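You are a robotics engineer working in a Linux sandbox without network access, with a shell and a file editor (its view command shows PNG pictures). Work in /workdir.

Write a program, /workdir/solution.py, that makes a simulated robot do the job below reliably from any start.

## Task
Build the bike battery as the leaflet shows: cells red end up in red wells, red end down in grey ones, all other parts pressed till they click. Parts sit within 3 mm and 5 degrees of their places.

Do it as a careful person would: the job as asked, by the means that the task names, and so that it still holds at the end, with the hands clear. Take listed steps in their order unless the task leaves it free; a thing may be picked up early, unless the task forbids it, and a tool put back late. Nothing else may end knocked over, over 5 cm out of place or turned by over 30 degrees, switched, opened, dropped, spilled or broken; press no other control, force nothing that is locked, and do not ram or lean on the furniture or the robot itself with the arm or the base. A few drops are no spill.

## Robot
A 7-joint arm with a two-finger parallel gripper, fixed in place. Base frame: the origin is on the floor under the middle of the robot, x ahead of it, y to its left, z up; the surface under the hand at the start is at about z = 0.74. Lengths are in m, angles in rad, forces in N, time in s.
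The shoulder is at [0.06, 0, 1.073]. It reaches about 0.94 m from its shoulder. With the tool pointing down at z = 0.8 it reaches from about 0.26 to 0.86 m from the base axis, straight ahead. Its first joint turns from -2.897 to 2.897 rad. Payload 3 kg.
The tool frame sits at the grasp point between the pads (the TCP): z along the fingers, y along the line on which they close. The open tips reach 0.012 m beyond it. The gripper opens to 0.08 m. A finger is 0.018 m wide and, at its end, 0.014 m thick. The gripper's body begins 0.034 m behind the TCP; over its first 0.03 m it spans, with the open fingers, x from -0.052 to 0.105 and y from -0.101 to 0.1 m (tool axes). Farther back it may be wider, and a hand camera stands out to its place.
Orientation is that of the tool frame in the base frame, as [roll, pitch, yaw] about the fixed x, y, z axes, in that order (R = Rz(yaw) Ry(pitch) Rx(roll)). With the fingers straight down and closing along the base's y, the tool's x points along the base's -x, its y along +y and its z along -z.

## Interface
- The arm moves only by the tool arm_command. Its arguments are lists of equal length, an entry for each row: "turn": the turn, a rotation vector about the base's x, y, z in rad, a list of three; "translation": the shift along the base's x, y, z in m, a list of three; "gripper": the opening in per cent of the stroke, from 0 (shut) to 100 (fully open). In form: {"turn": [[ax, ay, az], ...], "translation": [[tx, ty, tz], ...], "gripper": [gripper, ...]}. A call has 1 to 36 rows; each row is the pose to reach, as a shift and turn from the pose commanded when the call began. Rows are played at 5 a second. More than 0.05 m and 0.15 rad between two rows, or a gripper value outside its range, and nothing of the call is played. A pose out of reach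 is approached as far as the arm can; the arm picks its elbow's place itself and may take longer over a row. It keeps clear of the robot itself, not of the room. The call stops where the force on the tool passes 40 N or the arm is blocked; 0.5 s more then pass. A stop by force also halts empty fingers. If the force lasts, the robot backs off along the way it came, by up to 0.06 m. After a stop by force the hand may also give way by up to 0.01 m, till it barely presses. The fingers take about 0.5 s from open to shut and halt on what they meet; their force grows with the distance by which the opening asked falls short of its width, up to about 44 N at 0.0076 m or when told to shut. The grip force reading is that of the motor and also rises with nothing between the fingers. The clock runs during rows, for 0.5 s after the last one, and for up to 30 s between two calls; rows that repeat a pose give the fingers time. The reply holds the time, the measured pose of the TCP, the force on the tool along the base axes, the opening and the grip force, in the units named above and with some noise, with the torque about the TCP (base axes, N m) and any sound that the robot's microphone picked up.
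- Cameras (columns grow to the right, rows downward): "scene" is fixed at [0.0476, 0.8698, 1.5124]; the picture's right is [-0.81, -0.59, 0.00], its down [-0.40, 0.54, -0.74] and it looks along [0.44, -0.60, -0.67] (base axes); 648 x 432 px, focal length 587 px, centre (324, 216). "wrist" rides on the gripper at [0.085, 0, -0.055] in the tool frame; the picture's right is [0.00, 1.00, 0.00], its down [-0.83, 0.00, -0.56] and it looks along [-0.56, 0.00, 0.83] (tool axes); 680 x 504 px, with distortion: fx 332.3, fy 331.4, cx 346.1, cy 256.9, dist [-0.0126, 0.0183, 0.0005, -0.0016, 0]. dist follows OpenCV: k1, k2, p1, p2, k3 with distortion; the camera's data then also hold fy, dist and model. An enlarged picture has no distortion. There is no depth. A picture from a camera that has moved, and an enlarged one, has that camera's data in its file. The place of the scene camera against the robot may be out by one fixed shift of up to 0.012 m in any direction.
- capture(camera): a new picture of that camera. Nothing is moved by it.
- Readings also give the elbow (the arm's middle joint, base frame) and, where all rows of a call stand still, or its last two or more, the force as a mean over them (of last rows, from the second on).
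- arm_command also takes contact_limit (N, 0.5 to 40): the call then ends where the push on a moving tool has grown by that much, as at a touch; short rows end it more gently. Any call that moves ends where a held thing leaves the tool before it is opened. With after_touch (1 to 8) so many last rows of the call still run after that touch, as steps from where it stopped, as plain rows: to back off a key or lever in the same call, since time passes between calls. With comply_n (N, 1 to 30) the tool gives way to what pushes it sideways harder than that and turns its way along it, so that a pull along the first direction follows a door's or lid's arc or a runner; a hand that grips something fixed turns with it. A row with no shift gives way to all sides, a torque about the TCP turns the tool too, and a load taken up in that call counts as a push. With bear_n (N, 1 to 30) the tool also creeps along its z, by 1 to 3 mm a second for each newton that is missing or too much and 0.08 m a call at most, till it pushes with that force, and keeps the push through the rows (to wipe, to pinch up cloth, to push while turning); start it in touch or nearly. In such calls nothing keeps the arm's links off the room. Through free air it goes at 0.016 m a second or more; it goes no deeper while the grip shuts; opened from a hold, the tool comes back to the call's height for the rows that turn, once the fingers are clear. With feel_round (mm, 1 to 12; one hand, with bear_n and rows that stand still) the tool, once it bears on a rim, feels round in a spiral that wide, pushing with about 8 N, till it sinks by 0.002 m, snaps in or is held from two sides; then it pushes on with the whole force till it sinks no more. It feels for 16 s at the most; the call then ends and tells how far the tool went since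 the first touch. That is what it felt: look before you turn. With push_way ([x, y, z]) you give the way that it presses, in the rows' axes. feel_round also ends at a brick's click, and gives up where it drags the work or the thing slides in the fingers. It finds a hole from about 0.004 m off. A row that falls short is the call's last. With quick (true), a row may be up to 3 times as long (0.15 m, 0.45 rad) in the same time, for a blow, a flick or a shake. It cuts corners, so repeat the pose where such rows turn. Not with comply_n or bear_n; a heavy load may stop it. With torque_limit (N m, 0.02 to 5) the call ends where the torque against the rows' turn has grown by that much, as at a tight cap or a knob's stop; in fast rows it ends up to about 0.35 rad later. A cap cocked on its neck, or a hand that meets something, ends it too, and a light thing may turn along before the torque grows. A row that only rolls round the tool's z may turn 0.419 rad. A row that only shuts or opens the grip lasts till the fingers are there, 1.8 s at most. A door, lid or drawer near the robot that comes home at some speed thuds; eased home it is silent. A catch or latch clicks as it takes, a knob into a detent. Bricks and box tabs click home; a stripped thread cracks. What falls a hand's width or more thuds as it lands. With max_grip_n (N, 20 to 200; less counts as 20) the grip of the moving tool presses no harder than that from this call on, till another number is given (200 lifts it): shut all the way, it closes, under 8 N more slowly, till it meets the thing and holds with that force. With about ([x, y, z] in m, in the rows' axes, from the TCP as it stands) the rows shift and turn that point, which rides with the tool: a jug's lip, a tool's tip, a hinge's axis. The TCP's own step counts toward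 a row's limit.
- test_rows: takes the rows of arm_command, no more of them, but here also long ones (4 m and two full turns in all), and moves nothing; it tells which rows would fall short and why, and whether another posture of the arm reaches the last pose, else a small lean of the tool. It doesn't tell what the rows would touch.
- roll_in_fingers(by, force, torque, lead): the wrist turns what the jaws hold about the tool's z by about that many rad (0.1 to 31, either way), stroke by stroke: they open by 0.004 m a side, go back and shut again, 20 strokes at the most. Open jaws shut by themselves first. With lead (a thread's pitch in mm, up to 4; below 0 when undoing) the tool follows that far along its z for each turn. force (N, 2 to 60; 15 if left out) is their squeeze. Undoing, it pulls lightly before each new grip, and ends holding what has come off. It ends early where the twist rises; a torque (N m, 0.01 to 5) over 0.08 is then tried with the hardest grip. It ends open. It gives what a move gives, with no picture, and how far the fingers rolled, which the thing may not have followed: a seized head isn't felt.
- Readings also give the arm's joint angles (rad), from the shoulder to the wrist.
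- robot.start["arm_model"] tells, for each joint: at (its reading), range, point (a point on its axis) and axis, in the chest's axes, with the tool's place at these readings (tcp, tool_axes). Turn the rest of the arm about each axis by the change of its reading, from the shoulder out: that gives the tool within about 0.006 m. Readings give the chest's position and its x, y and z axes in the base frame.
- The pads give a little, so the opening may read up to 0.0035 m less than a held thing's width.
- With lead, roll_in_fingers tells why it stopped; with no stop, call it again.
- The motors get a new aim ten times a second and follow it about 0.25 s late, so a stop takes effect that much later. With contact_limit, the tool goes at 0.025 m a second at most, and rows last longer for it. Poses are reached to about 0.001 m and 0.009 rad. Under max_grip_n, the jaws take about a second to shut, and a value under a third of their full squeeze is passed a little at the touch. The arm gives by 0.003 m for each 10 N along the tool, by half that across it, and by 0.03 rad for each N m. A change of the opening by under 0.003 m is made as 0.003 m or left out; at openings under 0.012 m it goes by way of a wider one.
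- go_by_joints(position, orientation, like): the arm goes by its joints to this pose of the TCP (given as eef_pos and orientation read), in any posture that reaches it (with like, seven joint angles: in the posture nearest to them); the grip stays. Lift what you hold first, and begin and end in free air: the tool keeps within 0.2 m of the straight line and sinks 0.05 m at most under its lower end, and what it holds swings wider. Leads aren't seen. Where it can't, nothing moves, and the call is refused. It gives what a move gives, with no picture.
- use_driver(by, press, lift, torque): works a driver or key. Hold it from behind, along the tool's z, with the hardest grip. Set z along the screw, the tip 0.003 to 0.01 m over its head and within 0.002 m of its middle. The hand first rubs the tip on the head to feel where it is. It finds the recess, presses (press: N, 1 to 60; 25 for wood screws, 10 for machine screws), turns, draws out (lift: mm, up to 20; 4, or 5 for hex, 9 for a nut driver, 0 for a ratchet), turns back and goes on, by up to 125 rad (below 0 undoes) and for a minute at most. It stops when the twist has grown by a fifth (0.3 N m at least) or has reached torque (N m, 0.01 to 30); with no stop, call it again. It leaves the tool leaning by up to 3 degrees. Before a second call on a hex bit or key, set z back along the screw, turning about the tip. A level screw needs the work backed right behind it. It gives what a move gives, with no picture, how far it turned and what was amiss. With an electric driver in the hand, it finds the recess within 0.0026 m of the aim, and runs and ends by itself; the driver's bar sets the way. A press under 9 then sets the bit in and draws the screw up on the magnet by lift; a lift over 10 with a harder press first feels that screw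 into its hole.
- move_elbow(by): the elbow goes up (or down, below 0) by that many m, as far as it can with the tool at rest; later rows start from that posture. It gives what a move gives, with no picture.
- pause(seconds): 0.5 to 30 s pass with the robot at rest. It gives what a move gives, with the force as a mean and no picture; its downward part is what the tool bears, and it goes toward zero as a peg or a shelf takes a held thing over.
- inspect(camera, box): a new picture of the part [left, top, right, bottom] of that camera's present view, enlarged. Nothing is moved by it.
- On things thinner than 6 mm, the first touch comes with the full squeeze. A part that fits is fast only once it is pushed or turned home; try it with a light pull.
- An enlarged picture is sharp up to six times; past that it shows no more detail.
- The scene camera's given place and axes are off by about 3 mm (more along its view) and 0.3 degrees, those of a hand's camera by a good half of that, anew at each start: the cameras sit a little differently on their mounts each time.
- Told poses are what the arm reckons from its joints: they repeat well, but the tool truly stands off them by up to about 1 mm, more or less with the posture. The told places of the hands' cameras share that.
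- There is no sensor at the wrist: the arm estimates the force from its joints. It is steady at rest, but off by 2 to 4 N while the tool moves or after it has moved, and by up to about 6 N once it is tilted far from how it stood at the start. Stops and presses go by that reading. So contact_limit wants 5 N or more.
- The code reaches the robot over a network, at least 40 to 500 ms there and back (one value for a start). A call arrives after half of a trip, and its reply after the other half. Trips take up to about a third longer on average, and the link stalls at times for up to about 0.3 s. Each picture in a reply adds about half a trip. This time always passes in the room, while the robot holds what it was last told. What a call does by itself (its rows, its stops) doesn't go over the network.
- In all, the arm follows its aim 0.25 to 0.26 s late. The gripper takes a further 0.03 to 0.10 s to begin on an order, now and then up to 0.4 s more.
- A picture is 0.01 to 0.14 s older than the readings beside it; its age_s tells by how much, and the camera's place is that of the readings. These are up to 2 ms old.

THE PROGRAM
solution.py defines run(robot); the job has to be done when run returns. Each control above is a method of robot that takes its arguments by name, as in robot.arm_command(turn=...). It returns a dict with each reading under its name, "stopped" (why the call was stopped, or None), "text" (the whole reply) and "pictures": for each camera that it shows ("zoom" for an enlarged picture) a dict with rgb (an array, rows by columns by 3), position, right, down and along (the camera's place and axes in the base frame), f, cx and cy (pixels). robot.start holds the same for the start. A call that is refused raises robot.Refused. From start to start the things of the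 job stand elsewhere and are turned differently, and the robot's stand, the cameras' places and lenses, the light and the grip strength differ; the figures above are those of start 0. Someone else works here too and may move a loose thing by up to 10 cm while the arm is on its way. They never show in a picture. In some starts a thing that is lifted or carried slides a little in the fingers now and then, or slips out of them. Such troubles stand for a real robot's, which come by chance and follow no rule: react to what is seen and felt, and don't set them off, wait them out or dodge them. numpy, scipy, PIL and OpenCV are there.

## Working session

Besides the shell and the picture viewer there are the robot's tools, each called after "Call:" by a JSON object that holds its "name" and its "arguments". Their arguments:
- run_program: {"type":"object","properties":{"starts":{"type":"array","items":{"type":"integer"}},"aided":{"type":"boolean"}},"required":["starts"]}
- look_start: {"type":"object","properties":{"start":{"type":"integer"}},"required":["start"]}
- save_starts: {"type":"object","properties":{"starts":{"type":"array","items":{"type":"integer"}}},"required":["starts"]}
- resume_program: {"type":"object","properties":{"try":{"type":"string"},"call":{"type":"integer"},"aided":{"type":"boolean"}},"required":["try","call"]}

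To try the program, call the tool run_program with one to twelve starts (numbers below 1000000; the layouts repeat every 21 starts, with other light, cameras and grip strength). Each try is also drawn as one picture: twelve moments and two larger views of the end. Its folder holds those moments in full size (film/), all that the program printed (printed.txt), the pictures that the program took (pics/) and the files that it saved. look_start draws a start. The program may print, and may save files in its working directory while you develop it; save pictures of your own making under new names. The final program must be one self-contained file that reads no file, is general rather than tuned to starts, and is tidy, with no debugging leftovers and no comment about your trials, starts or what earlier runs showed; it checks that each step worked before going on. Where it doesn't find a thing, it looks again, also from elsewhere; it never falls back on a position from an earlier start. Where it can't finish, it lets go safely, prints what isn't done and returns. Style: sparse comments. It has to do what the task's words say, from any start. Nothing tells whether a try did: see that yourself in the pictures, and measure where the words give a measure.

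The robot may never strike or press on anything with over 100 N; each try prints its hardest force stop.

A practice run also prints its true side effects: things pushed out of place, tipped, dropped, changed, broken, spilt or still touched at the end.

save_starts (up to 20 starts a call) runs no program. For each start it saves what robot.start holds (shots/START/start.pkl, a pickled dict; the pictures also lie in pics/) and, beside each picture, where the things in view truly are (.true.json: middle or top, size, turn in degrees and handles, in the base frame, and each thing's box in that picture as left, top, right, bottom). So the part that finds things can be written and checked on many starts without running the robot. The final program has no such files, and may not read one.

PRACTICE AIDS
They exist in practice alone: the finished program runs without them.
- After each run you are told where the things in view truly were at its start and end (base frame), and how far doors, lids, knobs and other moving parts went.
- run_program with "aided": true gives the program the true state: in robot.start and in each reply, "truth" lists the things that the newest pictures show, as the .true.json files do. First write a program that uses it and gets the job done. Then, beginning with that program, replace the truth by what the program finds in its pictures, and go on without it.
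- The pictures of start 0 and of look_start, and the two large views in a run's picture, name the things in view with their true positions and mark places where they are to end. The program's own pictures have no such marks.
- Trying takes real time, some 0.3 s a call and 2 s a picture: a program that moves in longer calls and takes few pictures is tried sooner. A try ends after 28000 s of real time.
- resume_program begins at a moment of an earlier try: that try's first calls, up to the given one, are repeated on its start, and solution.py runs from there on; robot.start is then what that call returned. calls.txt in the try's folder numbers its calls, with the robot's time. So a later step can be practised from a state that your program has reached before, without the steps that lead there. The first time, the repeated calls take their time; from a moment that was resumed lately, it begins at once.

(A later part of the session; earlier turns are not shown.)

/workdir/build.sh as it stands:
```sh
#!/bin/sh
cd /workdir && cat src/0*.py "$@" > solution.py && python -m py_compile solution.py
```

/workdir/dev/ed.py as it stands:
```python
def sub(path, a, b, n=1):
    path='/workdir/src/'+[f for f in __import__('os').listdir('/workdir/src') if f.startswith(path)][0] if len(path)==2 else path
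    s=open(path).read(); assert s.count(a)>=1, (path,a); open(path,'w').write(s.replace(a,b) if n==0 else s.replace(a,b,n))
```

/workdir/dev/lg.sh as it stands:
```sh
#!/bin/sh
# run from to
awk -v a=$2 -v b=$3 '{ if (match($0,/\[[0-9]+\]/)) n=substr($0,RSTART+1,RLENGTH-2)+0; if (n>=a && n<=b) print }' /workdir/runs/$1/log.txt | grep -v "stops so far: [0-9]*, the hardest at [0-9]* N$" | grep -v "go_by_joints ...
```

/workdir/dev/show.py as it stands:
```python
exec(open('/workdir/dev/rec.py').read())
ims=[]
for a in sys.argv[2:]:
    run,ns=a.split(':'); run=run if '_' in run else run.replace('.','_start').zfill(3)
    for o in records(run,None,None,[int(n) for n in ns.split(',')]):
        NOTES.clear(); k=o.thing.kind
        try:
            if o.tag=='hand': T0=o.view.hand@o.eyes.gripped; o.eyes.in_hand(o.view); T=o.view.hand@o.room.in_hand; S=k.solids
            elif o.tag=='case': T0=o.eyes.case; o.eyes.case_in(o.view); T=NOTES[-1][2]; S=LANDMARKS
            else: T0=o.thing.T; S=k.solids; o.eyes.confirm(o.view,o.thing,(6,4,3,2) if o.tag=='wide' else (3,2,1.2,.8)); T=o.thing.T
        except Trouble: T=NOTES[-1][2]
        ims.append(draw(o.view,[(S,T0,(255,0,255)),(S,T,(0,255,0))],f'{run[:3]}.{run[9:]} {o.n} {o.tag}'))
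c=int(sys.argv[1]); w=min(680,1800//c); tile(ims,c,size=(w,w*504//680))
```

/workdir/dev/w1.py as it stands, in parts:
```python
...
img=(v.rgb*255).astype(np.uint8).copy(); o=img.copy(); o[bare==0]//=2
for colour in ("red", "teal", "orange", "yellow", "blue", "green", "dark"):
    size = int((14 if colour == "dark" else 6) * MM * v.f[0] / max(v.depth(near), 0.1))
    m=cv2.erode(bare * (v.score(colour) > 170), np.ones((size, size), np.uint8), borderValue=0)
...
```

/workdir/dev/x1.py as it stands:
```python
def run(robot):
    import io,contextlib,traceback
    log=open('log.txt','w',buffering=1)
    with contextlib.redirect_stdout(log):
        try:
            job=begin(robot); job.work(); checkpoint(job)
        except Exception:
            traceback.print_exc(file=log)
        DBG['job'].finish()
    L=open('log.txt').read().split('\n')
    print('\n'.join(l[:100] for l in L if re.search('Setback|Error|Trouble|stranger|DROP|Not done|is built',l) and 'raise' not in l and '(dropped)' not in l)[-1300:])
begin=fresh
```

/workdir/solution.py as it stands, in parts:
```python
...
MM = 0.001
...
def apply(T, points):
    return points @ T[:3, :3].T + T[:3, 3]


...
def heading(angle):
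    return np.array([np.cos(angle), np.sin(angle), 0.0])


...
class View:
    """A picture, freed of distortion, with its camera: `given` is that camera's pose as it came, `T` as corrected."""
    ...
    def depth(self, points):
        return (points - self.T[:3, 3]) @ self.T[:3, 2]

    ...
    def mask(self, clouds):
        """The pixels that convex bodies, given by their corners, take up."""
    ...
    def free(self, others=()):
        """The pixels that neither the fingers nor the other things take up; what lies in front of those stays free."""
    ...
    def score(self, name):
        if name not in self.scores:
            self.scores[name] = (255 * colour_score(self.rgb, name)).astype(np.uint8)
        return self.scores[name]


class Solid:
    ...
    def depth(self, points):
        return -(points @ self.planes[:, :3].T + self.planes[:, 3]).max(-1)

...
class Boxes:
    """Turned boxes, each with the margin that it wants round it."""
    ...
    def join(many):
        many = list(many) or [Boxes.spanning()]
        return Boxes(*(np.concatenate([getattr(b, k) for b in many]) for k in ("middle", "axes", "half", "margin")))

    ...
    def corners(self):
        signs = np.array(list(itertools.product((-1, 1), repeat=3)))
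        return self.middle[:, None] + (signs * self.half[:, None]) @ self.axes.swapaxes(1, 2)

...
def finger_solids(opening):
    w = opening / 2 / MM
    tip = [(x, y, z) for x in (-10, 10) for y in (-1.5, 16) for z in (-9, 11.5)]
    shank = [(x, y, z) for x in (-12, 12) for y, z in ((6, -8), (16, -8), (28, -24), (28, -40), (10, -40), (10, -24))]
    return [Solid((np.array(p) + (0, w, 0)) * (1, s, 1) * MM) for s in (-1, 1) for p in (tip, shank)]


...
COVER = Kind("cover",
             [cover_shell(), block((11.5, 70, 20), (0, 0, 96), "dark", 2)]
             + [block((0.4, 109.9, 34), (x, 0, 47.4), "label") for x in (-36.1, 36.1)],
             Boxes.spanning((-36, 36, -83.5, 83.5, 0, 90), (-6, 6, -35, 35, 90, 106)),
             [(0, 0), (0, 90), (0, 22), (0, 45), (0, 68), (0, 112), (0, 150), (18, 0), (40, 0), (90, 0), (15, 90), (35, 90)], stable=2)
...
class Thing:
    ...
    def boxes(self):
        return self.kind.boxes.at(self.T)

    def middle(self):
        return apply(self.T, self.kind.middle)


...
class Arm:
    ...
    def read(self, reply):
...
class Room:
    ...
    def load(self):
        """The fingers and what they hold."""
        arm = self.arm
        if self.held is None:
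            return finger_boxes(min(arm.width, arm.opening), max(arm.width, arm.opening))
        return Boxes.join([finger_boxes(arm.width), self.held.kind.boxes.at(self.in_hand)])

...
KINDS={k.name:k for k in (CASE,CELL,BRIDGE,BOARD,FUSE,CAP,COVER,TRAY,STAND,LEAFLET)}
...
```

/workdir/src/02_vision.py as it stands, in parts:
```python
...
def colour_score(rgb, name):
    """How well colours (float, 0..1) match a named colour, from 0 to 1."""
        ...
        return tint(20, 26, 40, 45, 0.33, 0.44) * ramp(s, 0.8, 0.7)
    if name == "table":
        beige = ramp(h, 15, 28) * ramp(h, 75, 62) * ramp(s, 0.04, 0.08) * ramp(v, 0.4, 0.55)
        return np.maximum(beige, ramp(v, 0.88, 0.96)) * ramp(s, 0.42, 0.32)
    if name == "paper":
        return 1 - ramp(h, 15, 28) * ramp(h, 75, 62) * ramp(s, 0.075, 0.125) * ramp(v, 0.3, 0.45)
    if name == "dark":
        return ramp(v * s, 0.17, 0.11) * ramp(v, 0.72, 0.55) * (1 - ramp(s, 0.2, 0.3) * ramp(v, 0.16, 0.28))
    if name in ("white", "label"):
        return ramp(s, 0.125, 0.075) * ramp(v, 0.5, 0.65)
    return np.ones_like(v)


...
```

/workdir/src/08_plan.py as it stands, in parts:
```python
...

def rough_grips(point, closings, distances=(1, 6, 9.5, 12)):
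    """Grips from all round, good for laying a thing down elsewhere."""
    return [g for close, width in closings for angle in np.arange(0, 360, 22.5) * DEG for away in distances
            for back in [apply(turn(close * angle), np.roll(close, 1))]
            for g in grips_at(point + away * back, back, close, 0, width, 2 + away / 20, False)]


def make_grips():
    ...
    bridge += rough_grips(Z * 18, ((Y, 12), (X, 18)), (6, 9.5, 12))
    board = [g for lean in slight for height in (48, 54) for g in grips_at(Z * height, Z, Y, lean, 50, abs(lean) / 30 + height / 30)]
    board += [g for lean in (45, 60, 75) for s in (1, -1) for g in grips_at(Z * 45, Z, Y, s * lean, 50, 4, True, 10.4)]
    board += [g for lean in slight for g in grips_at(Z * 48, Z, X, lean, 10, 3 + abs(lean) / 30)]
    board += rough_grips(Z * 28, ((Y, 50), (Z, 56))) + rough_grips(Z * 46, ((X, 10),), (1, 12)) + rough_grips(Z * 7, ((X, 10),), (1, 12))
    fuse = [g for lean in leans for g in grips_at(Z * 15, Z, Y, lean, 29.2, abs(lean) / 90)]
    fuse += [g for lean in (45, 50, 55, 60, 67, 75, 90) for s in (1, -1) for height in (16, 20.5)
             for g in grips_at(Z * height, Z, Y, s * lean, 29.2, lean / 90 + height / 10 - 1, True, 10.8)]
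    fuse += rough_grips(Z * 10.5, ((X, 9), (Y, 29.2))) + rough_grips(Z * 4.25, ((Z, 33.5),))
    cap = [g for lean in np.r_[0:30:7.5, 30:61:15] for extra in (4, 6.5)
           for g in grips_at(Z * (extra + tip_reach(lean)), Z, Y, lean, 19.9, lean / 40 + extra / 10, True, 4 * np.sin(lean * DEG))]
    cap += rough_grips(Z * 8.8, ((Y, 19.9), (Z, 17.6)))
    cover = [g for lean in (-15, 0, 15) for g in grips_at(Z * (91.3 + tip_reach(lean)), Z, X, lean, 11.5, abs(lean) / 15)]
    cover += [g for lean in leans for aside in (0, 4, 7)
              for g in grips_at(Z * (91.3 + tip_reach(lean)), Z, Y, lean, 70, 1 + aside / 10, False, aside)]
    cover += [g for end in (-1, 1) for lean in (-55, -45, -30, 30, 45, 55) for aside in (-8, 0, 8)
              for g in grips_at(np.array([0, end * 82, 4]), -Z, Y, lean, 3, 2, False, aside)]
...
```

```bash
cd /workdir && cat > dev/w2.py <<'E'
# statistics: brightness of cover pixels vs. dark-scored bare pixels, relative to the table
import sys,pickle,glob
exec(open('/workdir/solution.py').read())
for d in sorted(glob.glob('/workdir/runs/02[27]_start*')):
    f=open(d+'/fits.pkl','rb'); cov=[]; sh=[]
    while True:
        try: r=pickle.load(f)
        except EOFError: break
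        if r['tag']!='wide': continue
        v=View.__new__(View); vars(v).update(r['view']); v.rgb=cv2.imdecode(v.png,1).astype(np.float32)/255; v.scores={}
        v.hidden=[(finger_solids(v.width),v.hand)]
        things=[]
        for nm,x in r['things']:
            t=Thing(KINDS[nm],None); vars(t).update(x); things.append(t)
        near=things[r['index']].middle()
        ring = near * (1, 1, 0) + Z * r['table'] + np.array([q * heading(a) for q in np.arange(0, 0.17, 0.02) for a in np.arange(0, 6.2, 0.2)])
        known=Boxes.join([t.boxes() for t in things]); known.half=known.half+5*MM
        inl=-(ring[..., :2] @ r['edges'][:, :2].T + r['edges'][:, 2]).max(-1)
        bare = v.free() * v.mask([ring[inl > 0.025]]) * (1 - v.mask(known.corners()))
        h,s,val=np.moveaxis(cv2.cvtColor(v.rgb,cv2.COLOR_RGB2HSV),-1,0)
        size = int(14 * MM * v.f[0] / max(v.depth(near), 0.1)); K=np.ones((size,size),np.uint8)
        dk=(v.score('dark')>170).astype(np.uint8)
        dk2=dk*(v.score('paper')>128)
        a=cv2.erode(bare*dk,K,borderValue=0).sum(); b=cv2.erode(bare*dk2,K,borderValue=0).sum()
        if a: sh.append((r['n'],int(a),int(b)))
        c=[t for t in things if t.kind is COVER][0]
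        m=v.mask([apply(c.T,COVER.solids[0].points)])*v.free()
        if cv2.erode(m,np.ones((2*size,2*size),np.uint8),borderValue=0).sum()>2000:
            cov.append((int(cv2.erode(m*dk,K,borderValue=0).sum()>0),int(cv2.erode(m*dk2,K,borderValue=0).sum()>0)))
    print(d[-11:],'cover seen',len(cov),np.sum(cov,0),'alarms',sh)
E
export OMP_NUM_THREADS=1; python dev/w2.py
```

```text
022_start18 cover seen 7 [7 7] alarms []
022_start19 cover seen 6 [6 6] alarms []
022_start21 cover seen 7 [7 7] alarms []
022_start24 cover seen 24 [24 24] alarms []
022_start25 cover seen 3 [3 3] alarms []
022_start27 cover seen 6 [6 6] alarms []
027_start29 cover seen 4 [4 4] alarms []
027_start30 cover seen 4 [4 4] alarms []
027_start31 cover seen 6 [6 6] alarms []
027_start32 cover seen 6 [6 6] alarms []
027_start33 cover seen 5 [5 5] alarms []
027_start34 cover seen 5 [5 5] alarms [(139, 2908, 0), (163, 743, 0), (292, 354, 0), (315, 2, 0)]
027_start35 cover seen 8 [8 8] alarms []
```

```bash
cd /workdir && python - <<'E'
exec(open('dev/ed.py').read())
sub('02','''    if name in ("white", "label"):''','''    if name == "cover":
        return np.minimum(colour_score(rgb, "dark"), colour_score(rgb, "paper"))
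    if name in ("white", "label"):''')
sub('09','''"blue", "green", "dark"):
            size = int((14 if colour == "dark" else 6)''','''"blue", "green", "cover"):
            size = int((14 if colour == "cover" else 6)''')
sub('08','''def rough_grips(point, closings, distances=(1, 6, 9.5, 12)):''','''def rough_grips(point, closings, distances=(1, 6, 9.5, 12), cost=2):''')
sub('08','''width, 2 + away / 20, False)]''','''width, cost + away / 20, False)]''')
sub('08','''rough_grips(Z * 4.25, ((Z, 33.5),))''','''rough_grips(Z * 4.25, ((Z, 33.5),), cost=5)''')
E
./build.sh dev/x_dbg.py dev/x1.py; cat src/07_find.py; free -m; df -h /workdir | tail -1
```

```text
# ---------------------------------------------------------------- finding things

FLAT = (0.02, 0.02, 0, 0, 0, 0.3)
LOOSE = (0.02, 0.02, 0.01, 0.2, 0.2, 0.3)
HEIGHTS = np.array([0, 4, 8, 12, 18, 24, 31, 38, 45, 52, 59, 66, 72, 78, 84, 90]) * MM


class Hull:
    """A grid over the table that tells how well each place shows a colour (0 to 255) in the views that see it."""
    STEP = 3 * MM

    def __init__(self, views, origin, low, high, least=2):
        self.views, self.origin = views, origin @ shift(low)
        self.shape = (np.ceil((np.array(high) - low) / self.STEP).astype(int) + 1)[::-1]
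        self.least = least
        self.look_past(())
        self.top = cv2.erode(self.table(), np.ones((7, 7), np.uint8))

    def look_past(self, others):
        self.free = [view.free(others) for view in self.views]
        self.count = self.total(self.free)
        self.count[self.count < self.least] = np.iinfo(np.uint16).max
        self.volumes = {}

    def total(self, images):
        """The sum over the views of what their images hold at each place."""
        total = np.zeros(self.shape, np.uint16)
        for view, image in zip(self.views, images):
            P = view.K @ (inv(view.T) @ self.origin)[:3] * (self.STEP, self.STEP, self.STEP, 1)
            ahead = np.add.outer(P[2, 1] * np.arange(self.shape[1]), P[2, 0] * np.arange(self.shape[2])) + P[2, 3] > 0.05
            for k, layer in enumerate(total):
                layer += ahead * cv2.warpPerspective(image, np.c_[P[:, :2], P[:, 2] * k + P[:, 3]], layer.shape[::-1],
                                                     flags=cv2.INTER_LINEAR | cv2.WARP_INVERSE_MAP)
        return total

    def of(self, colour):
        if colour not in self.volumes:
            total = self.total(view.score(colour) * free for view, free in zip(self.views, self.free))
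            self.volumes[colour] = np.minimum(total // self.count, 255).astype(np.uint8)
        return self.volumes[colour]

    def mean(self, colour, places, points):
        """The mean score of the points, set down at each of the places (x, y in grid steps)."""
        steps = np.round(points / self.STEP).astype(int)
        steps = steps[steps[:, 2] < self.shape[0]]
        x, y = (np.clip(places[:, k, None] + steps[:, k], 0, self.shape[2 - k] - 1) for k in (0, 1))
        return self.of(colour)[np.maximum(steps[:, 2], 0), y, x].mean(1) / 255

    def table(self):
        """The table top as a mask, with all that stands on it."""
        bare = cv2.morphologyEx((self.of("table")[0] > 153).astype(np.uint8), cv2.MORPH_OPEN, np.ones((9, 9), np.uint8))
        outlines = cv2.findContours(bare, cv2.RETR_EXTERNAL, cv2.CHAIN_APPROX_SIMPLE)[0]
        large = [o for o in outlines if cv2.contourArea(o) * self.STEP ** 2 > 0.02]
        return cv2.fillConvexPoly(0 * bare, cv2.convexHull(np.vstack(large)), 1) if large else 0 * bare + 1

    def over_table(self, point):
        x, y = np.round(apply(inv(self.origin), point)[:2] / self.STEP).astype(int)
        return 0 <= y < self.shape[1] and 0 <= x < self.shape[2] and self.top[max(y - 4, 0):y + 5, max(x - 4, 0):x + 5].any()

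    def places(self, kind, corners, supports):
        """Grid places that show a thing's colour at the height of its corners, and have something near to bear it."""
        stride = int(round(kind.grain / self.STEP))
        bottom = corners[:, 2].min()
        low, high = (int(max(z, 0) / self.STEP + 0.5) for z in (bottom, corners[:, 2].max()))
        shown = cv2.dilate(self.of(kind.sign)[low:high + 1].max(0), np.ones((2 * stride + 3,) * 2, np.uint8)) * self.top
        places = np.argwhere(shown[::stride, ::stride] > 115)[:, ::-1] * stride
        if bottom < 0.013:
            return places
        below = apply(self.origin, np.c_[places * self.STEP, np.full(len(places), bottom - 0.004)])
        return places[supports.some(supports.highest() > self.origin[2, 3] + bottom - 0.004).distance(below).min(1, initial=1) < kind.radius]

    def search(self, kind, rests, supports):
        """Likely poses of a kind of thing, the best first, with their scores."""
        found = [np.zeros((0, 6))]
        heights = HEIGHTS if kind.radius < 0.05 else [0, 0.024] if kind is COVER and rests is kind.rests else [0]
        for (number, rest), height in itertools.product(enumerate(rests), heights):
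            eyes = apply(inv(rest), np.array([Z + 0.7 * heading(a * DEG) for a in (45, 135, 225, 315)]))
            marks = {colour: apply(rest, points[np.any([kind.showing(colour, eye) for eye in eyes], 0)]) + height * Z
                     for colour, points in kind.marks.items() if colour not in PLAIN}
            marks = {colour: points for colour, points in marks.items() if len(points)}
            corners = apply(rest, kind.points) + height * Z
            places = self.places(kind, corners, supports)
            if not len(places) or max(m[:, 2].mean() for m in marks.values()) > 0.1 > kind.radius:
                continue
            inner, outer = rim(corners, kind.grain)
            count = 1 if kind.round and abs(rest[2, 2]) > 0.99 else int(2 * np.pi * kind.radius / (1.6 * kind.grain)) + 1
            for yaw in np.arange(count) * 2 * np.pi / count:
                R = turn(Z * yaw)
                score = 0.4 * self.mean(kind.colour, places, apply(R, inner)) - 0.6 * self.mean(kind.colour, places, apply(R, outer))
                at, score = places[score > 0], score[score > 0] - 0.03 * (height > 0) - 0.05 * (number >= len(kind.stable))
                for colour, points in marks.items():
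                    score += (0.6 if colour == kind.colour else 0.4) * self.mean(colour, at, apply(R, points))
                found.append(np.c_[score, at, np.tile([height, yaw, number], (len(at), 1))][score > 0.3])
        found = np.vstack(found)
        found = found[np.argsort(-found[:, 0])]
        while len(found):
            score, x, y, height, yaw, number = found[0]
            yield score, self.origin @ shift(x * self.STEP, y * self.STEP, height) @ turn(Z * yaw) @ rests[int(number)]
            close = np.linalg.norm((found[:, 1:4] - (x, y, height)) * (self.STEP, self.STEP, 0.6), axis=1) < 0.45 * kind.radius
            found = found[~(close & (found[:, 5] == number) & (np.cos(found[:, 4] - yaw) > 0.5))]


def rim(corners, grain):
    """Points just inside and just outside a thing's outline as seen from above."""
    ring = corners[cv2.convexHull((corners[:, :2] / MM).astype(np.float32), returnPoints=False)[:, 0]]
    ring[:, 2] = [corners[np.linalg.norm(corners[:, :2] - p[:2], axis=1) < MM, 2].mean() for p in ring]
    ring = np.vstack([ring, ring[0]])
    ends = np.r_[0, np.cumsum(np.linalg.norm(np.diff(ring[:, :2], axis=0), axis=1))]
    at = (np.arange(28) + 0.5) / 28 * ends[-1]
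    points = np.stack([np.interp(at, ends, c) for c in ring.T], 1)
    side = np.diff(ring, axis=0)[np.searchsorted(ends, at) - 1]
    out = np.c_[side[:, 1], -side[:, 0], 0 * at] / np.linalg.norm(side[:, :2], axis=1)[:, None]
    return points - out * grain * 0.8, points + out * grain * 1.6


def likeness(views, kind, T, others=(), instead=None):
    """How well the views show a thing's colours, or another one instead, where it is taken to be; nan if none sees it."""
    scores = []
    for view in views:
        for colour, marks in kind.marks.items():
            points = apply(T, marks)
            pixels = view.project(points)
            seen = view.inside(pixels, 1) & ~covered(view, points, others) & kind.showing(colour, apply(inv(T), view.T[:3, 3]))
            if not seen.any():
                continue
            shown = view.at(pixels[seen])
            if colour == "metal" and not instead:
                ring = apply(T, kind.middle) + 1.4 * kind.radius * np.array([heading(a) for a in np.arange(0, 6.2, 0.2)])
                ground = np.median(view.at(view.project(ring)), 0)
                contrast = np.abs(shown - ground).max(1) + np.abs(np.ptp(shown - ground, axis=1))
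                scores += list(ramp(contrast / ground.max(), 0.1, 0.3))
            else:
                scores += list(colour_score(shown, instead or colour))
    return np.mean(scores) if len(scores) >= 8 else np.nan


def shapes(things, near, but=None):
    """The things round a place that may hide it."""
    return [(t.kind.solids, t.T) for t in things if t is not but and np.linalg.norm(t.middle() - near) < t.kind.radius + 0.15]


def judged(views, thing, others):
    """A thing fitted to the views, with how well it agrees with them."""
    kind = thing.kind
    reaches = np.geomspace(2 * kind.grain, 2 * MM, 5)
    T, share = fit(views, kind.solids, thing.T, FLAT, reaches, others)
    found = [(share if thing.level else 0.75 * share, T)]
    if kind not in FURNITURE:
        T, share = fit(views, kind.solids, T, LOOSE, reaches[[1, 2, 3, 4, 4]], others)
        found.append((0.8 * share, T))
    if kind is BOARD:
        found = [(share * (0.8 + np.nan_to_num(likeness(views, BOARD_BAND, T, others + [(kind.solids[1:], T)]))), T) for share, T in found]
    return max(((share * np.nan_to_num(likeness(views, kind, T, others)), T) for share, T in found), key=lambda r: r[0])


def variants(kind, T, doubtful):
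    """Poses that are easily taken for this one: the body in the same place but facing another way, or a little aside."""
    if kind not in (COVER, FUSE, BOARD):
        return []
    body = 18 * MM * Z if kind is BOARD else kind.solids[0].middle
    rest = kind.rests[int(kind is not FUSE and abs(T[2, 2]) < 0.7)]
    yaw = np.arctan2(-T[0, 1], T[1, 1]) if abs(T[2, 1]) < 0.7 else np.arctan2(-T[0, 0], T[1, 0])
    turned = [pose((turn(Z * (yaw + a * DEG)) @ rest)[:3, :3]) for a in (0, 90, 180, 270)]
    found = [shift(apply(T, body)) @ R @ shift(-body) for R in turned]
    if doubtful:
        found += [T @ shift(k * kind.radius * axis) for axis in (X, Y, Z) for k in (-0.35, -0.18, 0.18, 0.35)]
        found += [T @ shift(body) @ turn(axis * a * DEG) @ shift(-body) for axis in (X, Y, Z) for a in (-25, 25, 180)]
        found += [T @ shift(body) @ turn(Y * a * DEG) @ shift(-body) for a in (-150, -90, 90, 150) if kind is COVER]
    return found


def levelled(thing, table, things):
    """Sets a thing square on what it stands on, if it is nearly so."""
    thing.level = thing.kind in FURNITURE
    if thing.level:
        return thing
    up = thing.T[2, :3]
    axis = thing.T[:3, np.abs(up).argmax()] * np.sign(up[np.abs(up).argmax()])
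    if thing.kind.round and abs(up[2]) < 0.5:
        axis = unit(Z - thing.T[:3, 2] * up[2])
    middle = thing.middle()
    T = shift(middle) @ turn(np.cross(axis, Z)) @ shift(-middle) @ thing.T
    floors = [(table, 5 * MM)]
    for other in things:
        boxes = other.boxes()
        under = boxes.some(boxes.distance(middle[None] * (1, 1, 0) + table * Z)[0] < MM)
        if len(under.middle) and other.kind in (CASE, TRAY, STAND):
            floors = [(under.highest().max(), 3 * MM)]
            if abs(up[2]) > 0.9 and (thing.kind, other.kind) in SOCKETS:
                floors.insert(0, (table + SOCKETS[thing.kind, other.kind] * MM, 11 * MM))
    bottom = apply(T, thing.kind.points)[:, 2].min()
    floor = next((z for z, play in floors if abs(bottom - z) < play), None)
    thing.level = floor is not None and axis[2] > np.cos(8 * DEG)
    if thing.level:
        thing.T = shift(0, 0, floor - bottom) @ T
    return thing


def hunches(hull, kind, known, supports):
    """Poses that the search would miss: the board in its stand or leaning anywhere, or a single part loose in its own place."""
    found = [max((t.T @ shift(x * MM, 0, 8 * MM) for x in (-31.5, 31.5)), key=lambda T: np.nan_to_num(likeness(hull.views, kind, T)))
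             for t in known if kind is BOARD and t.kind is STAND]
    if kind is BOARD and any(t.placed for t in known):
        found += [T @ flip for _, T in itertools.islice(hull.search(BOARD_BAND, BOARD_BAND.rests, supports), 3)
                  for flip in (np.eye(4), shift(2 * BOARD_BAND.middle) @ turn(X * np.pi))]
    if kind not in (CELL, BRIDGE) and any(t.placed for t in known):
        found += [shift(0, 0, up) @ p.T for p in places(known[0].T) if p.kind is kind for up in np.linspace(MM, p.entry + 2 * MM, 4)]
    return found


def locate(hull, kind, count, known):
    """Up to so many things of a kind, apart from the known things. The bulky cover is first sought flat on the table."""
    found = sought(hull, kind, count, known, kind.stable) if kind is COVER else []
    if not any(merit > 0.6 for merit, _ in found):
        found += sought(hull, kind, count, known, kind.rests)
    return [thing for _, thing in sorted(found, key=lambda f: -f[0])[:count]]


def sought(hull, kind, count, known, rests):
    """Things that the views bear out, each with its merit."""
    def settled(T):
        return levelled(Thing(kind, T), hull.origin[2, 3], known)

    def possible(T, play):
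        body = COVER_WALLS if kind is COVER else kind.boxes
        return body.at(T).gaps(unsocketed if abs(T[2, 2]) > 0.75 else obstacles).min() > -play - kind.grain

    def best_of(poses):
        return max((r for T in poses for r in [judged(hull.views, settled(T), others)] if possible(r[1], 6 * MM)),
                   key=lambda r: r[0], default=(0, None))

    supports = Boxes.join(t.boxes() for t in known if t.kind is not LEAFLET)
    guesses = [(np.inf, T) for T in hunches(hull, kind, known, supports)] + list(itertools.islice(hull.search(kind, rests, supports), 60 * count + 160))
    found = []
    for _ in range(count + 9):
        things = known + [thing for _, thing in found]
        obstacles = Boxes.join(t.boxes() for t in things)
        unsocketed = Boxes.join(t.boxes() for t in things if (kind, t.kind) not in SOCKETS)
        guesses = [(score, T) for score, T in guesses if score == np.inf or possible(T, 4 * MM)]
        if not guesses or sum(merit > (0.6 if kind is COVER else 0.5) for merit, _ in found) >= count:
            break
        middle = apply(guesses[0][1], kind.middle)
        near = [np.linalg.norm(apply(T, kind.middle) - middle) < 0.5 * kind.radius for _, T in guesses]
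        top = max((score for (score, _), n in zip(guesses, near) if n and score < np.inf), default=0)
        rivals = [T for (score, T), n in zip(guesses, near) if n and score >= top - 0.16][:14]
        guesses = [g for g, n in zip(guesses, near) if not n]
        others = shapes(things, middle)
        merit, T = best_of(rivals)
        if T is None:
            continue
        for _ in range(5):
            better = best_of(variants(kind, T, 0.15 < merit < 0.7))
            if better[0] < merit + 0.02:
                break
            merit, T = better
        middle = apply(T, kind.middle)
        if (merit > (0.33 if kind is COVER else 0.2) and (kind is LEAFLET or hull.over_table(middle))
                and all(np.linalg.norm(middle - t.middle()) > 0.009 for _, t in found)
                and likeness(hull.views, kind, T, others, kind.sign) > 0.004):
            found.append((merit, settled(T)))
        LOG.append((kind.name, top, len(rivals), merit, T))
    return found


LOG = []


def find_case(view, table):
    """The case, by the chequer of its red wells."""
    centre = view.on_level([view.c], table)[0]
    hull = Hull([view], shift(centre), (-0.5, -0.5, 0.033), (0.5, 0.5, 0.033), 1)
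    red = cv2.blur(hull.of("red")[0] / np.float32(255), (7, 7))
    best = []
    for yaw in np.arange(0, 360, 6) * DEG:
        R = turn(Z * yaw)
        at = [np.roll(red, -np.round(apply(R, np.array([x, y, 0]) * MM)[:2] / hull.STEP).astype(int), (1, 0)) for x, y, _ in WELLS]
        reds = np.array([a for a, w in zip(at, WELLS) if w[2]])
        score = reds.min(0) + reds.mean(0) - 2 * np.mean([a for a, w in zip(at, WELLS) if not w[2]], 0)
        j, i = np.unravel_index(score.argmax(), score.shape)
        best.append((score[j, i], hull.origin @ shift(i * hull.STEP, j * hull.STEP, -0.033) @ R))
    score, T = max(best, key=lambda b: b[0])
    if score < 0.4:
        return None
    T, share = fit([view], CASE.solids, T, (0.02, 0.02, 0, 0, 0, 0.2), np.array([7, 5, 3, 3, 2]) * MM)
    return T if share > 0.35 else None


def calibrate(views, T):
    """Fits the camera's seat on the hand and the case's pose together."""
    correction, total = np.eye(4), np.zeros(12)
    slack = np.array([0.02, 0.02, 0.02, 0, 0, 0.1] + [0.003] * 3 + [0.005] * 3)
    share = 0
    for solids, reach in [(CASE.solids, r * MM) for r in (7, 5, 4, 3)] + [(RIMS, r * MM) for r in (3, 2.5, 2, 2)]:
        seen = [(v, m) for v in views for m in [measure(v, solids, T, (), reach)] if m]

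        def misses(x):
            moved, seat = nudged(T, x[:6]), nudged(correction, x[6:])
            return np.concatenate([((v.project(apply(moved, m[0]), v.told @ seat) * m[1]).sum(1) - m[2]) * m[4] for v, m in seen])

        weights = np.concatenate([m[3] for _, m in seen])
        x, left = solve(misses, weights, slack, total, reach / 3)
        T, correction, total = nudged(T, x[:6]), nudged(correction, x[6:]), total + x
        for view in views:
            view.T = view.told @ correction
        share = np.mean((weights > 0.2) & (np.abs(left) < 0.8 * MM))
    return T, correction, share


               total        used        free      shared  buff/cache   available
Mem:            3984         366        2786          13        1075        3618
Swap:              0           0           0
/dev/vda        252G  8.3G   73G  11% /
```

Call:
{"name": "run_program", "arguments": {"starts": [36,37,38,39,40,42,43]}}

```text
start 36: the program ran to its end; ended at 947 s after 570 calls; force stops 0; side effects: none; picture: runs/028_start36/film.png
truly, at the start (base frame, m): battery cell middle [0.434, 0.501, 0.772], turned 143.0 degrees; battery cell middle [0.679, 0.492, 0.772], turned -107.0 degrees; battery cell middle [0.575, 0.543, 0.776], turned -16.0 degrees; battery cell middle [0.623, 0.543, 0.776], turned 21.0 degrees; battery cell middle [0.488, 0.404, 0.772], turned 13.0 degrees; battery cell middle [0.623, 0.495, 0.776], turned 95.0 degrees; battery cell middle [0.575, 0.447, 0.776], turned 132.0 degrees; battery cell middle [0.623, 0.447, 0.776], turned 169.0 degrees; battery cell middle [0.493, 0.247, 0.772], turned -27.0 degrees; battery cell middle [0.623, 0.399, 0.776], turned -117.0 degrees; cell bridge middle [0.432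, 0.272, 0.751], turned -29.0 degrees; cell bridge middle [0.469, 0.161, 0.751], turned 59.0 degrees; cell bridge middle [0.724, -0.169, 0.751], turned 18.0 degrees; cell bridge middle [0.546, -0.318, 0.751], turned -61.0 degrees; cell bridge middle [0.489, 0.034, 0.751], turned -136.0 degrees; control board middle [0.718, 0.033, 0.776], turned -87.0 degrees
truly, at the end (base frame, m): plug-in fuse middle [0.59, 0.078, 0.773], turned -92.0 degrees; battery hood middle [0.59, 0.181, 0.808], turned -90.0 degrees; battery base middle [0.59, 0.181, 0.762], turned -90.0 degrees; parts holder middle [0.719, 0.003, 0.751], turned -87.0 degrees; leaflet middle [0.91, 0.064, 0.873], turned -78.0 degrees; cell holder middle [0.599, 0.495, 0.752], turned -90.0 degrees
  [474] stranger False
Setback: something has been moved.
  [497] stranger True
The battery is built.

start 37: the program ran to its end; ended at 1011 s after 596 calls; force stops 0; side effects: none; picture: runs/028_start37/film.png
truly, at the start (base frame, m): battery cell middle [0.478, 0.526, 0.772], turned 159.0 degrees; battery cell middle [0.767, 0.448, 0.772], turned 31.0 degrees; battery cell middle [0.559, 0.471, 0.776], turned -19.0 degrees; battery cell middle [0.607, 0.468, 0.776], turned 18.0 degrees; battery cell middle [0.497, 0.375, 0.772], turned 16.0 degrees; battery cell middle [0.604, 0.42, 0.776], turned 92.0 degrees; battery cell middle [0.553, 0.375, 0.776], turned 129.0 degrees; battery cell middle [0.601, 0.372, 0.776], turned 166.0 degrees; battery cell middle [0.421, 0.077, 0.772], turned 138.0 degrees; battery cell middle [0.598, 0.325, 0.776], turned -120.0 degrees; cell bridge middle [0.39, 0.009, 0.751], turned -147.0 degrees; cell bridge middle [0.536, -0.198,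 0.751], turned -110.0 degrees; cell bridge middle [0.724, -0.304, 0.751], turned 63.0 degrees; cell bridge middle [0.416, -0.248, 0.751], turned -10.0 degrees; cell bridge middle [0.528, -0.279, 0.751], turned 173.0 degrees; control board middle [0.648, -0.122, 0.776], turned -90.0 degrees
truly, at the end (base frame, m): plug-in fuse middle [0.54, -0.022, 0.772], turned -89.0 degrees; socket cap middle [0.54, 0.184, 0.763], turned -33.0 degrees; battery hood middle [0.54, 0.081, 0.808], turned 90.0 degrees; battery base middle [0.54, 0.081, 0.762], turned -90.0 degrees; cell holder middle [0.58, 0.422, 0.752], turned -93.0 degrees; leaflet middle [0.91, 0.153, 0.873], turned -85.0 degrees
Setback: the cell slipped out of the fingers.
The battery is built.

start 38: the program ran to its end; ended at 857 s after 542 calls; force stops 0; side effects: none; picture: runs/028_start38/film.png
truly, at the start (base frame, m): battery cell middle [0.458, 0.506, 0.772], turned -173.0 degrees; battery cell middle [0.735, 0.586, 0.772], turned 175.0 degrees; battery cell middle [0.576, 0.478, 0.776], turned -16.0 degrees; battery cell middle [0.624, 0.478, 0.776], turned 21.0 degrees; battery cell middle [0.519, 0.389, 0.772], turned -162.0 degrees; battery cell middle [0.624, 0.43, 0.776], turned 95.0 degrees; battery cell middle [0.576, 0.382, 0.776], turned 132.0 degrees; battery cell middle [0.624, 0.382, 0.776], turned 169.0 degrees; battery cell middle [0.607, 0.301, 0.766], turned 6.0 degrees; battery cell middle [0.624, 0.334, 0.776], turned -117.0 degrees; cell bridge middle [0.668, -0.203, 0.751], turned -150.0 degrees; cell bridge middle [0.807, -0.196, 0.751], turned -59.0 degrees; cell bridge middle [0.624, -0.11, 0.751], turned -66.0 degrees; cell bridge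 middle [0.466, -0.102, 0.751], turned -128.0 degrees; cell bridge middle [0.487, -0.185, 0.751], turned -153.0 degrees; control board middle [0.736, -0.065, 0.776], turned -94.0 degrees
truly, at the end (base frame, m): socket cap middle [0.59, 0.233, 0.763], turned 169.0 degrees; battery hood middle [0.59, 0.13, 0.808], turned 90.0 degrees; battery base middle [0.59, 0.13, 0.762], turned -90.0 degrees; parts holder middle [0.734, -0.095, 0.751], turned -94.0 degrees; cell holder middle [0.6, 0.43, 0.752], turned -90.0 degrees; leaflet middle [0.931, 0.216, 0.873], turned -91.0 degrees
The battery is built.

start 39: the program ran to its end; ended at 801 s after 569 calls; force stops 0; side effects: none; picture: runs/028_start39/film.png
truly, at the start (base frame, m): battery cell middle [0.483, 0.552, 0.772], turned 83.0 degrees; battery cell middle [0.613, 0.53, 0.772], turned 132.0 degrees; battery cell middle [0.559, 0.417, 0.776], turned -18.0 degrees; battery cell middle [0.607, 0.415, 0.776], turned 19.0 degrees; battery cell middle [0.486, 0.328, 0.772], turned -23.0 degrees; battery cell middle [0.605, 0.367, 0.776], turned 93.0 degrees; battery cell middle [0.555, 0.321, 0.776], turned 130.0 degrees; battery cell middle [0.603, 0.319, 0.776], turned 167.0 degrees; battery cell middle [0.431, 0.066, 0.772], turned -164.0 degrees; battery cell middle [0.602, 0.271, 0.776], turned -119.0 degrees; cell bridge middle [0.545, -0.339, 0.751], turned -77.0 degrees; cell bridge middle [0.543, -0.149, 0.751], turned 33.0 degrees; cell bridge middle [0.467, -0.024, 0.751], turned 163.0 degrees; cell bridge middle [0.756, -0.002, 0.751], turned -66.0 degrees; cell bridge middle [0.794, -0.131, 0.751], turned 12.0 degrees; control board middle [0.693, -0.14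, 0.776], turned -110.0 degrees
truly, at the end (base frame, m): plug-in fuse middle [0.591, -0.023, 0.772], turned -90.0 degrees; socket cap middle [0.591, 0.183, 0.763], turned 38.0 degrees; battery hood middle [0.591, 0.08, 0.808], turned -90.0 degrees; battery base middle [0.591, 0.08, 0.762], turned -90.0 degrees; parts holder middle [0.683, -0.169, 0.751], turned -110.0 degrees; cell holder middle [0.581, 0.368, 0.752], turned -92.0 degrees; leaflet middle [0.964, 0.075, 0.873], turned -100.0 degrees
The battery is built.

start 40: the program ran to its end; ended at 988 s after 613 calls; force stops 1, the hardest at 40 N; side effects: none; picture: runs/028_start40/film.png
truly, at the start (base frame, m): battery cell middle [0.33, 0.406, 0.772], turned 43.0 degrees; battery cell middle [0.474, 0.607, 0.772], turned 52.0 degrees; battery cell middle [0.476, 0.478, 0.776], turned -16.0 degrees; battery cell middle [0.524, 0.478, 0.776], turned 21.0 degrees; battery cell middle [0.357, 0.317, 0.772], turned 54.0 degrees; battery cell middle [0.524, 0.43, 0.776], turned 95.0 degrees; battery cell middle [0.476, 0.382, 0.776], turned 132.0 degrees; battery cell middle [0.578, 0.345, 0.772], turned -77.0 degrees; battery cell middle [0.476, 0.334, 0.776], turned -154.0 degrees; battery cell middle [0.524, 0.334, 0.776], turned -117.0 degrees; cell bridge middle [0.47, -0.345, 0.751], turned -150.0 degrees; cell bridge middle [0.481, -0.124, 0.751], turned 161.0 degrees; cell bridge middle [0.681, -0.091, 0.751], turned -127.0 degrees; cell bridge middle [0.588, -0.133, 0.751], turned 50.0 degrees; cell bridge middle [0.394, -0.262, 0.751], turned 156.0 degrees; control board middle [0.693, 0.05, 0.776], turned -120.0 degrees
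truly, at the end (base frame, m): plug-in fuse middle [0.49, 0.028, 0.773], turned -90.0 degrees; battery hood middle [0.49, 0.131, 0.808], turned 90.0 degrees; battery base middle [0.49, 0.131, 0.762], turned -90.0 degrees; parts holder middle [0.678, 0.024, 0.751], turned -120.0 degrees; cell holder middle [0.5, 0.43, 0.752], turned -90.0 degrees; leaflet middle [0.854, 0.161, 0.873], turned -92.0 degrees
Setback: the arm was stopped (stopped in row 1: the force on the tool passed its limit at 40 N (the 
The battery is built.

start 42: the program ran to its end; ended at 993 s after 570 calls; force stops 0; side effects: none; picture: runs/028_start42/film.png
truly, at the start (base frame, m): battery cell middle [0.434, 0.574, 0.772], turned -21.0 degrees; battery cell middle [0.591, 0.678, 0.772], turned 74.0 degrees; battery cell middle [0.516, 0.519, 0.776], turned -13.0 degrees; battery cell middle [0.564, 0.521, 0.776], turned 24.0 degrees; battery cell middle [0.374, 0.441, 0.772], turned 147.0 degrees; battery cell middle [0.566, 0.473, 0.776], turned 98.0 degrees; battery cell middle [0.52, 0.423, 0.776], turned 135.0 degrees; battery cell middle [0.568, 0.425, 0.776], turned 172.0 degrees; battery cell middle [0.38, 0.275, 0.772], turned -13.0 degrees; battery cell middle [0.57, 0.377, 0.776], turned -114.0 degrees; cell bridge middle [0.686, 0.22, 0.751], turned -91.0 degrees; cell bridge middle [0.675, 0.146, 0.751], turned -58.0 degrees; cell bridge middle [0.481, -0.027, 0.751], turned -49.0 degrees; cell bridge middle [0.668, 0.059, 0.751], turned 161.0 degrees; cell bridge middle [0.632, -0.29, 0.751], turned -87.0 degrees; control board middle [0.683, -0.045, 0.776], turned -101.0 degrees
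truly, at the end (base frame, m): plug-in fuse middle [0.539, 0.077, 0.772], turned -89.0 degrees; socket cap middle [0.541, 0.283, 0.763], turned 18.0 degrees; battery hood middle [0.54, 0.18, 0.808], turned 90.0 degrees; battery base middle [0.54, 0.18, 0.762], turned -90.0 degrees; parts holder middle [0.677, -0.075, 0.751], turned -101.0 degrees; cell holder middle [0.542, 0.472, 0.752], turned -87.0 degrees; leaflet middle [0.878, 0.151, 0.873], turned -95.0 degrees
Setback: the arm was stopped on its way (stopped in row 7: the held thing left the tool; the command
Setback: the cover is not where it was.
The battery is built.

start 43: the program ran to its end; ended at 743 s after 541 calls; force stops 1, the hardest at 40 N; side effects: none; picture: runs/028_start43/film.png
truly, at the start (base frame, m): battery cell middle [0.553, 0.6, 0.772], turned 93.0 degrees; battery cell middle [0.63, 0.611, 0.772], turned -87.0 degrees; battery cell middle [0.536, 0.471, 0.776], turned -17.0 degrees; battery cell middle [0.584, 0.47, 0.776], turned 20.0 degrees; battery cell middle [0.387, 0.344, 0.772], turned 96.0 degrees; battery cell middle [0.583, 0.422, 0.776], turned 94.0 degrees; battery cell middle [0.534, 0.375, 0.776], turned 131.0 degrees; battery cell middle [0.582, 0.374, 0.776], turned 168.0 degrees; battery cell middle [0.46, 0.17, 0.772], turned 175.0 degrees; battery cell middle [0.581, 0.326, 0.776], turned -118.0 degrees; cell bridge middle [0.72, 0.078, 0.751], turned 128.0 degrees; cell bridge middle [0.755, -0.134, 0.751], turned 165.0 degrees; cell bridge middle [0.415, 0.036, 0.751], turned -98.0 degrees; cell bridge middle [0.441, -0.196, 0.751], turned -176.0 degrees; cell bridge middle [0.475, -0.331, 0.751], turned 19.0 degrees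; control board middle [0.582, -0.126, 0.776], turned -117.0 degrees
truly, at the end (base frame, m): plug-in fuse middle [0.54, 0.027, 0.772], turned -89.0 degrees; battery hood middle [0.54, 0.13, 0.808], turned -90.0 degrees; battery base middle [0.54, 0.13, 0.762], turned -90.0 degrees; parts holder middle [0.569, -0.153, 0.751], turned -117.0 degrees; leaflet middle [0.868, 0.126, 0.873], turned -91.0 degrees; cell holder middle [0.559, 0.423, 0.752], turned -91.0 degrees
The battery is built.
```

```bash
cd /workdir && export OMP_NUM_THREADS=1; for s in 40 43; do n=$(grep -m1 "passed its limit" runs/028_start$s/log.txt | grep -o "\[[0-9]*\]" | head -1 | tr -d '[]'); echo == $s $n; dev/lg.sh 028_start$s $((n-14)) $((n+6)) 200; done; sed -i 's/"green", "dark")/"green", "cover")/; s/colour == "dark"/colour == "cover"/' dev/w1.py; python dev/w1.py 028.36:474
```

```text
== 40 117
    [103] {'contact_limit': 7} at [ 20.79 -25.4   85.33] F [2.4 0.4 2.2] w 16.8 | stopped in row 2: touch
  [103] felt [ 4.06 -0.84 21.13  0.7  -0.44  1.15] [2.4 0.4 2.2]
  [106] hand moved [ 0.14 -0.21  0.36  0.11 -0.05 -0.  ] share 0.25 like 0.27
  [107] case [-0.74  0.29 -0.1   0.    0.    0.02] share 0.82
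    [111] {'contact_limit': 7} at [ 19.19 -26.39  85.03] F [ 0.   0.  -0.5] w 16.8 | stopped in row 6: touch
  [111] touch [ 0.56 -0.77 21.   -0.09  0.03  0.17] [ 0.   0.  -0.5]
    [112] {'bear_n': 10, 'feel_round': 4, 'push_way': [0, 0, -1]} at [ 22.59 -29.8   85.83] F [ 0.1 15.5  7. ] w 16.8 | the tool went since the first touch: [0.0036, -0.0033, 0.0008]
    [113] {'contact_limit': 7} at [ 21.89 -29.    85.43] F [-0.8  3.1 -1.4] w 16.8 | stopped in row 3: touch
  [113] felt [ 3.26 -3.37 21.4   0.59 -0.32  0.69] [-0.8  3.1 -1.4]
[114] t=239 PLAN again 3.1 w18 t0o8>t0o8 home=False from [142.52 162.66  32.5 ]
  [116] hand moved [ 0.19  0.49  0.15 -0.24  0.06  0.  ] share 0.16 like 0.29
    [117] {} at [143.78 163.19  71.03] F [ 0.2 -1.2  2. ] w 16.8 |  stopped in row 1: the force on the tool passed its limit at 40 N (the readings are from after the stop); the commanded pose is now t
Setback: the arm was stopped (stopped in row 1: the force on the tool passed its limit at 40 N (the readings are from after the stop); the commanded pose is now the measured one).
  [119] hand moved [ 0.1   0.23  0.06 -0.09 -0.01  0.  ] share 0.13 like 0.27
    [122] {'contact_limit': 5} at [144.18 163.88  64.93] F [0.5 0.2 1.1] w 17.2 |  stopped in row 7: touch
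== 43 287
    [273] {'contact_limit': 7} at [ -0.12 -51.23  98.13] F [-0.3 -0.7  3.3] w 11.1 | stopped in row 5: touch
  [273] touch [0.05 0.41 1.39 0.25 0.13 0.15] [-0.3 -0.7  3.3]
  [274] press [ 0.2  0.  -0.1] [-0.62 -0.74  5.38] 0
  [275] press [ 0.2  0.1 -0.1] [-0.98 -2.33  9.93] 0
  [276] press [ 0.2  0.1 -0.2] [-0.67 -1.38 13.96] 0
  [277] press [ 0.4  0.  -0.3] [-2.88 -1.86 20.99] 0
    [278] {} at [  0.28 -51.63  96.93] F [-3.  -1.8 24.4] w 11.1 | heard: snap
  [278] press [ 0.4 -0.4 -1.2] [-3.64 -1.99 24.76] 1
  [279] seated [0.45 0.01 0.19 0.14 0.02 0.1 ] [1.3 0.  2.2]
[281] t=373 PLAN a bridge 2.3 w12 t30o8>t30o8 home=True from [180.31 -64.55   0.  ]
  [283] wide bridge moved [-0.4   0.21  0.07  0.    0.    0.17] share 0.95 like 1.00
  [285] close bridge moved [ 0.17 -0.33  0.02  0.    0.   -0.35] share 1.00 like 1.00
    [287] {'contact_limit': 9} at [178.36 -61.6   25.53] F [2.2 0.5 2.5] w 27.9 |  stopped in row 6: the force on the tool passed its limit at 40 N (the readings are from after the stop); the commande
  [287] down [-0.19  1.09 -0.11 -0.23 -0.21 -0.17]
  [290] grip 11.1 46.9
  [292] hand moved [-0.13  0.06 -0.24  0.08  0.   -0.11] share 0.97 like 0.70
red 13 0
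teal 13 0
orange 13 0
yellow 13 0
blue 13 0
green 13 0
cover 32 119
```

View /workdir/v/a.png

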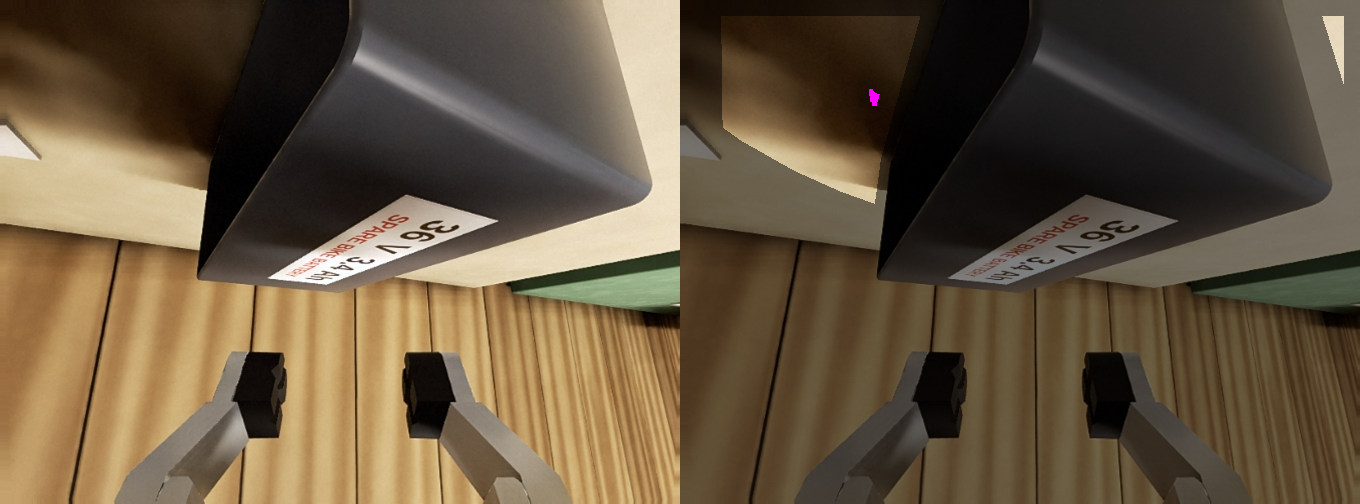

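```bash
cd /workdir && export OMP_NUM_THREADS=1; dev/lg.sh 028_start40 80 104 170; dev/lg.sh 028_start40 119 160 170; python dev/show.py 3 028.40:$(grep -E "close|hand" runs/028_start40/log.txt | grep -oE "\[(8[0-9]|9[0-9]|1[01][0-9])\]" | tr -d '[]' | head -6 | paste -sd,)
```

```text
    [82] {'contact_limit': 7} at [ 19.99 -24.89  89.53] F [-0.2 -0.2  1.9] w 16.8 | stopped in row 5: touch
  [82] touch [ 0.73  0.58 25.81  0.21 -0.04 -0.04] [-0.2 -0.2  1.9]
    [83] {'bear_n': 10, 'feel_round': 4, 'push_way': [0, 0, -1]} at [ 23.89 -27.6   87.33] F [-1.7  1.   6.2] w 16.8 | the tool went since the first touch: [0.004, -0.002
    [84] {'contact_limit': 7} at [ 23.49 -27.2   87.63] F [-2.8  2.6  1.2] w 16.8 | stopped in row 3: touch
  [84] felt [ 4.23 -1.72 23.91  0.18 -0.15 -0.04] [-2.8  2.6  1.2]
  [87] hand moved [ 0.09 -0.1  -0.1   0.08  0.07 -0.  ] share 0.26 like 0.20
  [88] case [ 0.22 -0.69 -0.02  0.    0.    0.  ] share 0.77
    [92] {'contact_limit': 7} at [ 21.19 -27.6   86.63] F [-1.6  0.7  1.7] w 16.8 | stopped in row 5: touch
  [92] touch [-0.21 -0.4  22.98  0.09 -0.07 -0.04] [-1.6  0.7  1.7]
    [93] {'bear_n': 10, 'feel_round': 4, 'push_way': [0, 0, -1]} at [ 18.49 -24.59  85.13] F [-0.4 -4.2  8.5] w 16.8 | the tool went since the first touch: [-0.0029, 0.00
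    [94] {'contact_limit': 7} at [ 18.49 -24.39  85.03] F [ 1.5 -0.3  0. ] w 16.8 | stopped in row 3: touch
  [94] felt [-2.91  2.8  21.38 -0.1  -0.14 -0.04] [ 1.5 -0.3  0. ]
  [97] hand moved [ 0.22 -0.12  0.35  0.09 -0.02 -0.  ] share 0.23 like 0.27
  [98] case [-0.75  0.95  0.09  0.    0.    0.01] share 0.84
    [101] {'contact_limit': 7} at [ 16.69 -24.29  85.13] F [ 0.3 -2.2  0.3] w 16.8 | stopped in row 6: touch
  [101] touch [-0.04  0.26 20.93  0.13  0.12  0.06] [ 0.3 -2.2  0.3]
    [102] {'bear_n': 10, 'feel_round': 4, 'push_way': [0, 0, -1]} at [ 20.59 -25.2   85.33] F [0.6 1.7 3.2] w 16.8 | the tool went since the first touch: [0.004, -0.0012,
    [103] {'contact_limit': 7} at [ 20.79 -25.4   85.33] F [2.4 0.4 2.2] w 16.8 | stopped in row 2: touch
  [103] felt [ 4.06 -0.84 21.13  0.7  -0.44  1.15] [2.4 0.4 2.2]
  [119] hand moved [ 0.1   0.23  0.06 -0.09 -0.01  0.  ] share 0.13 like 0.27
    [122] {'contact_limit': 5} at [144.18 163.88  64.93] F [0.5 0.2 1.1] w 17.2 |  stopped in row 7: touch
[144] t=294 PLAN a cell, red end up 0.0 w18 t0o8>t0o8 home=True from [141.61 158.15  32.5 ]
  [150] wide cell moved [-0.41 -0.15 -0.01  0.    0.    0.  ] share 0.92 like 0.94
  [152] close cell moved [0.35 0.2  0.14 0.   0.   0.  ] share 0.96 like 0.92
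  [154] down [-0.08  0.18  0.11 -0.09  0.   -0.07]
  [155] grip 18.1 48.1
  [157] hand moved [ 0.03 -0.1  -0.21  0.25  0.28 -0.  ] share 0.98 like 0.96
  [159] hand moved [ 0.03 -0.07 -0.23  0.24  0.3  -0.  ] share 0.99 like 0.96
  [160] case [ 0.26 -0.52  0.07  0.    0.    0.01] share 0.77
```

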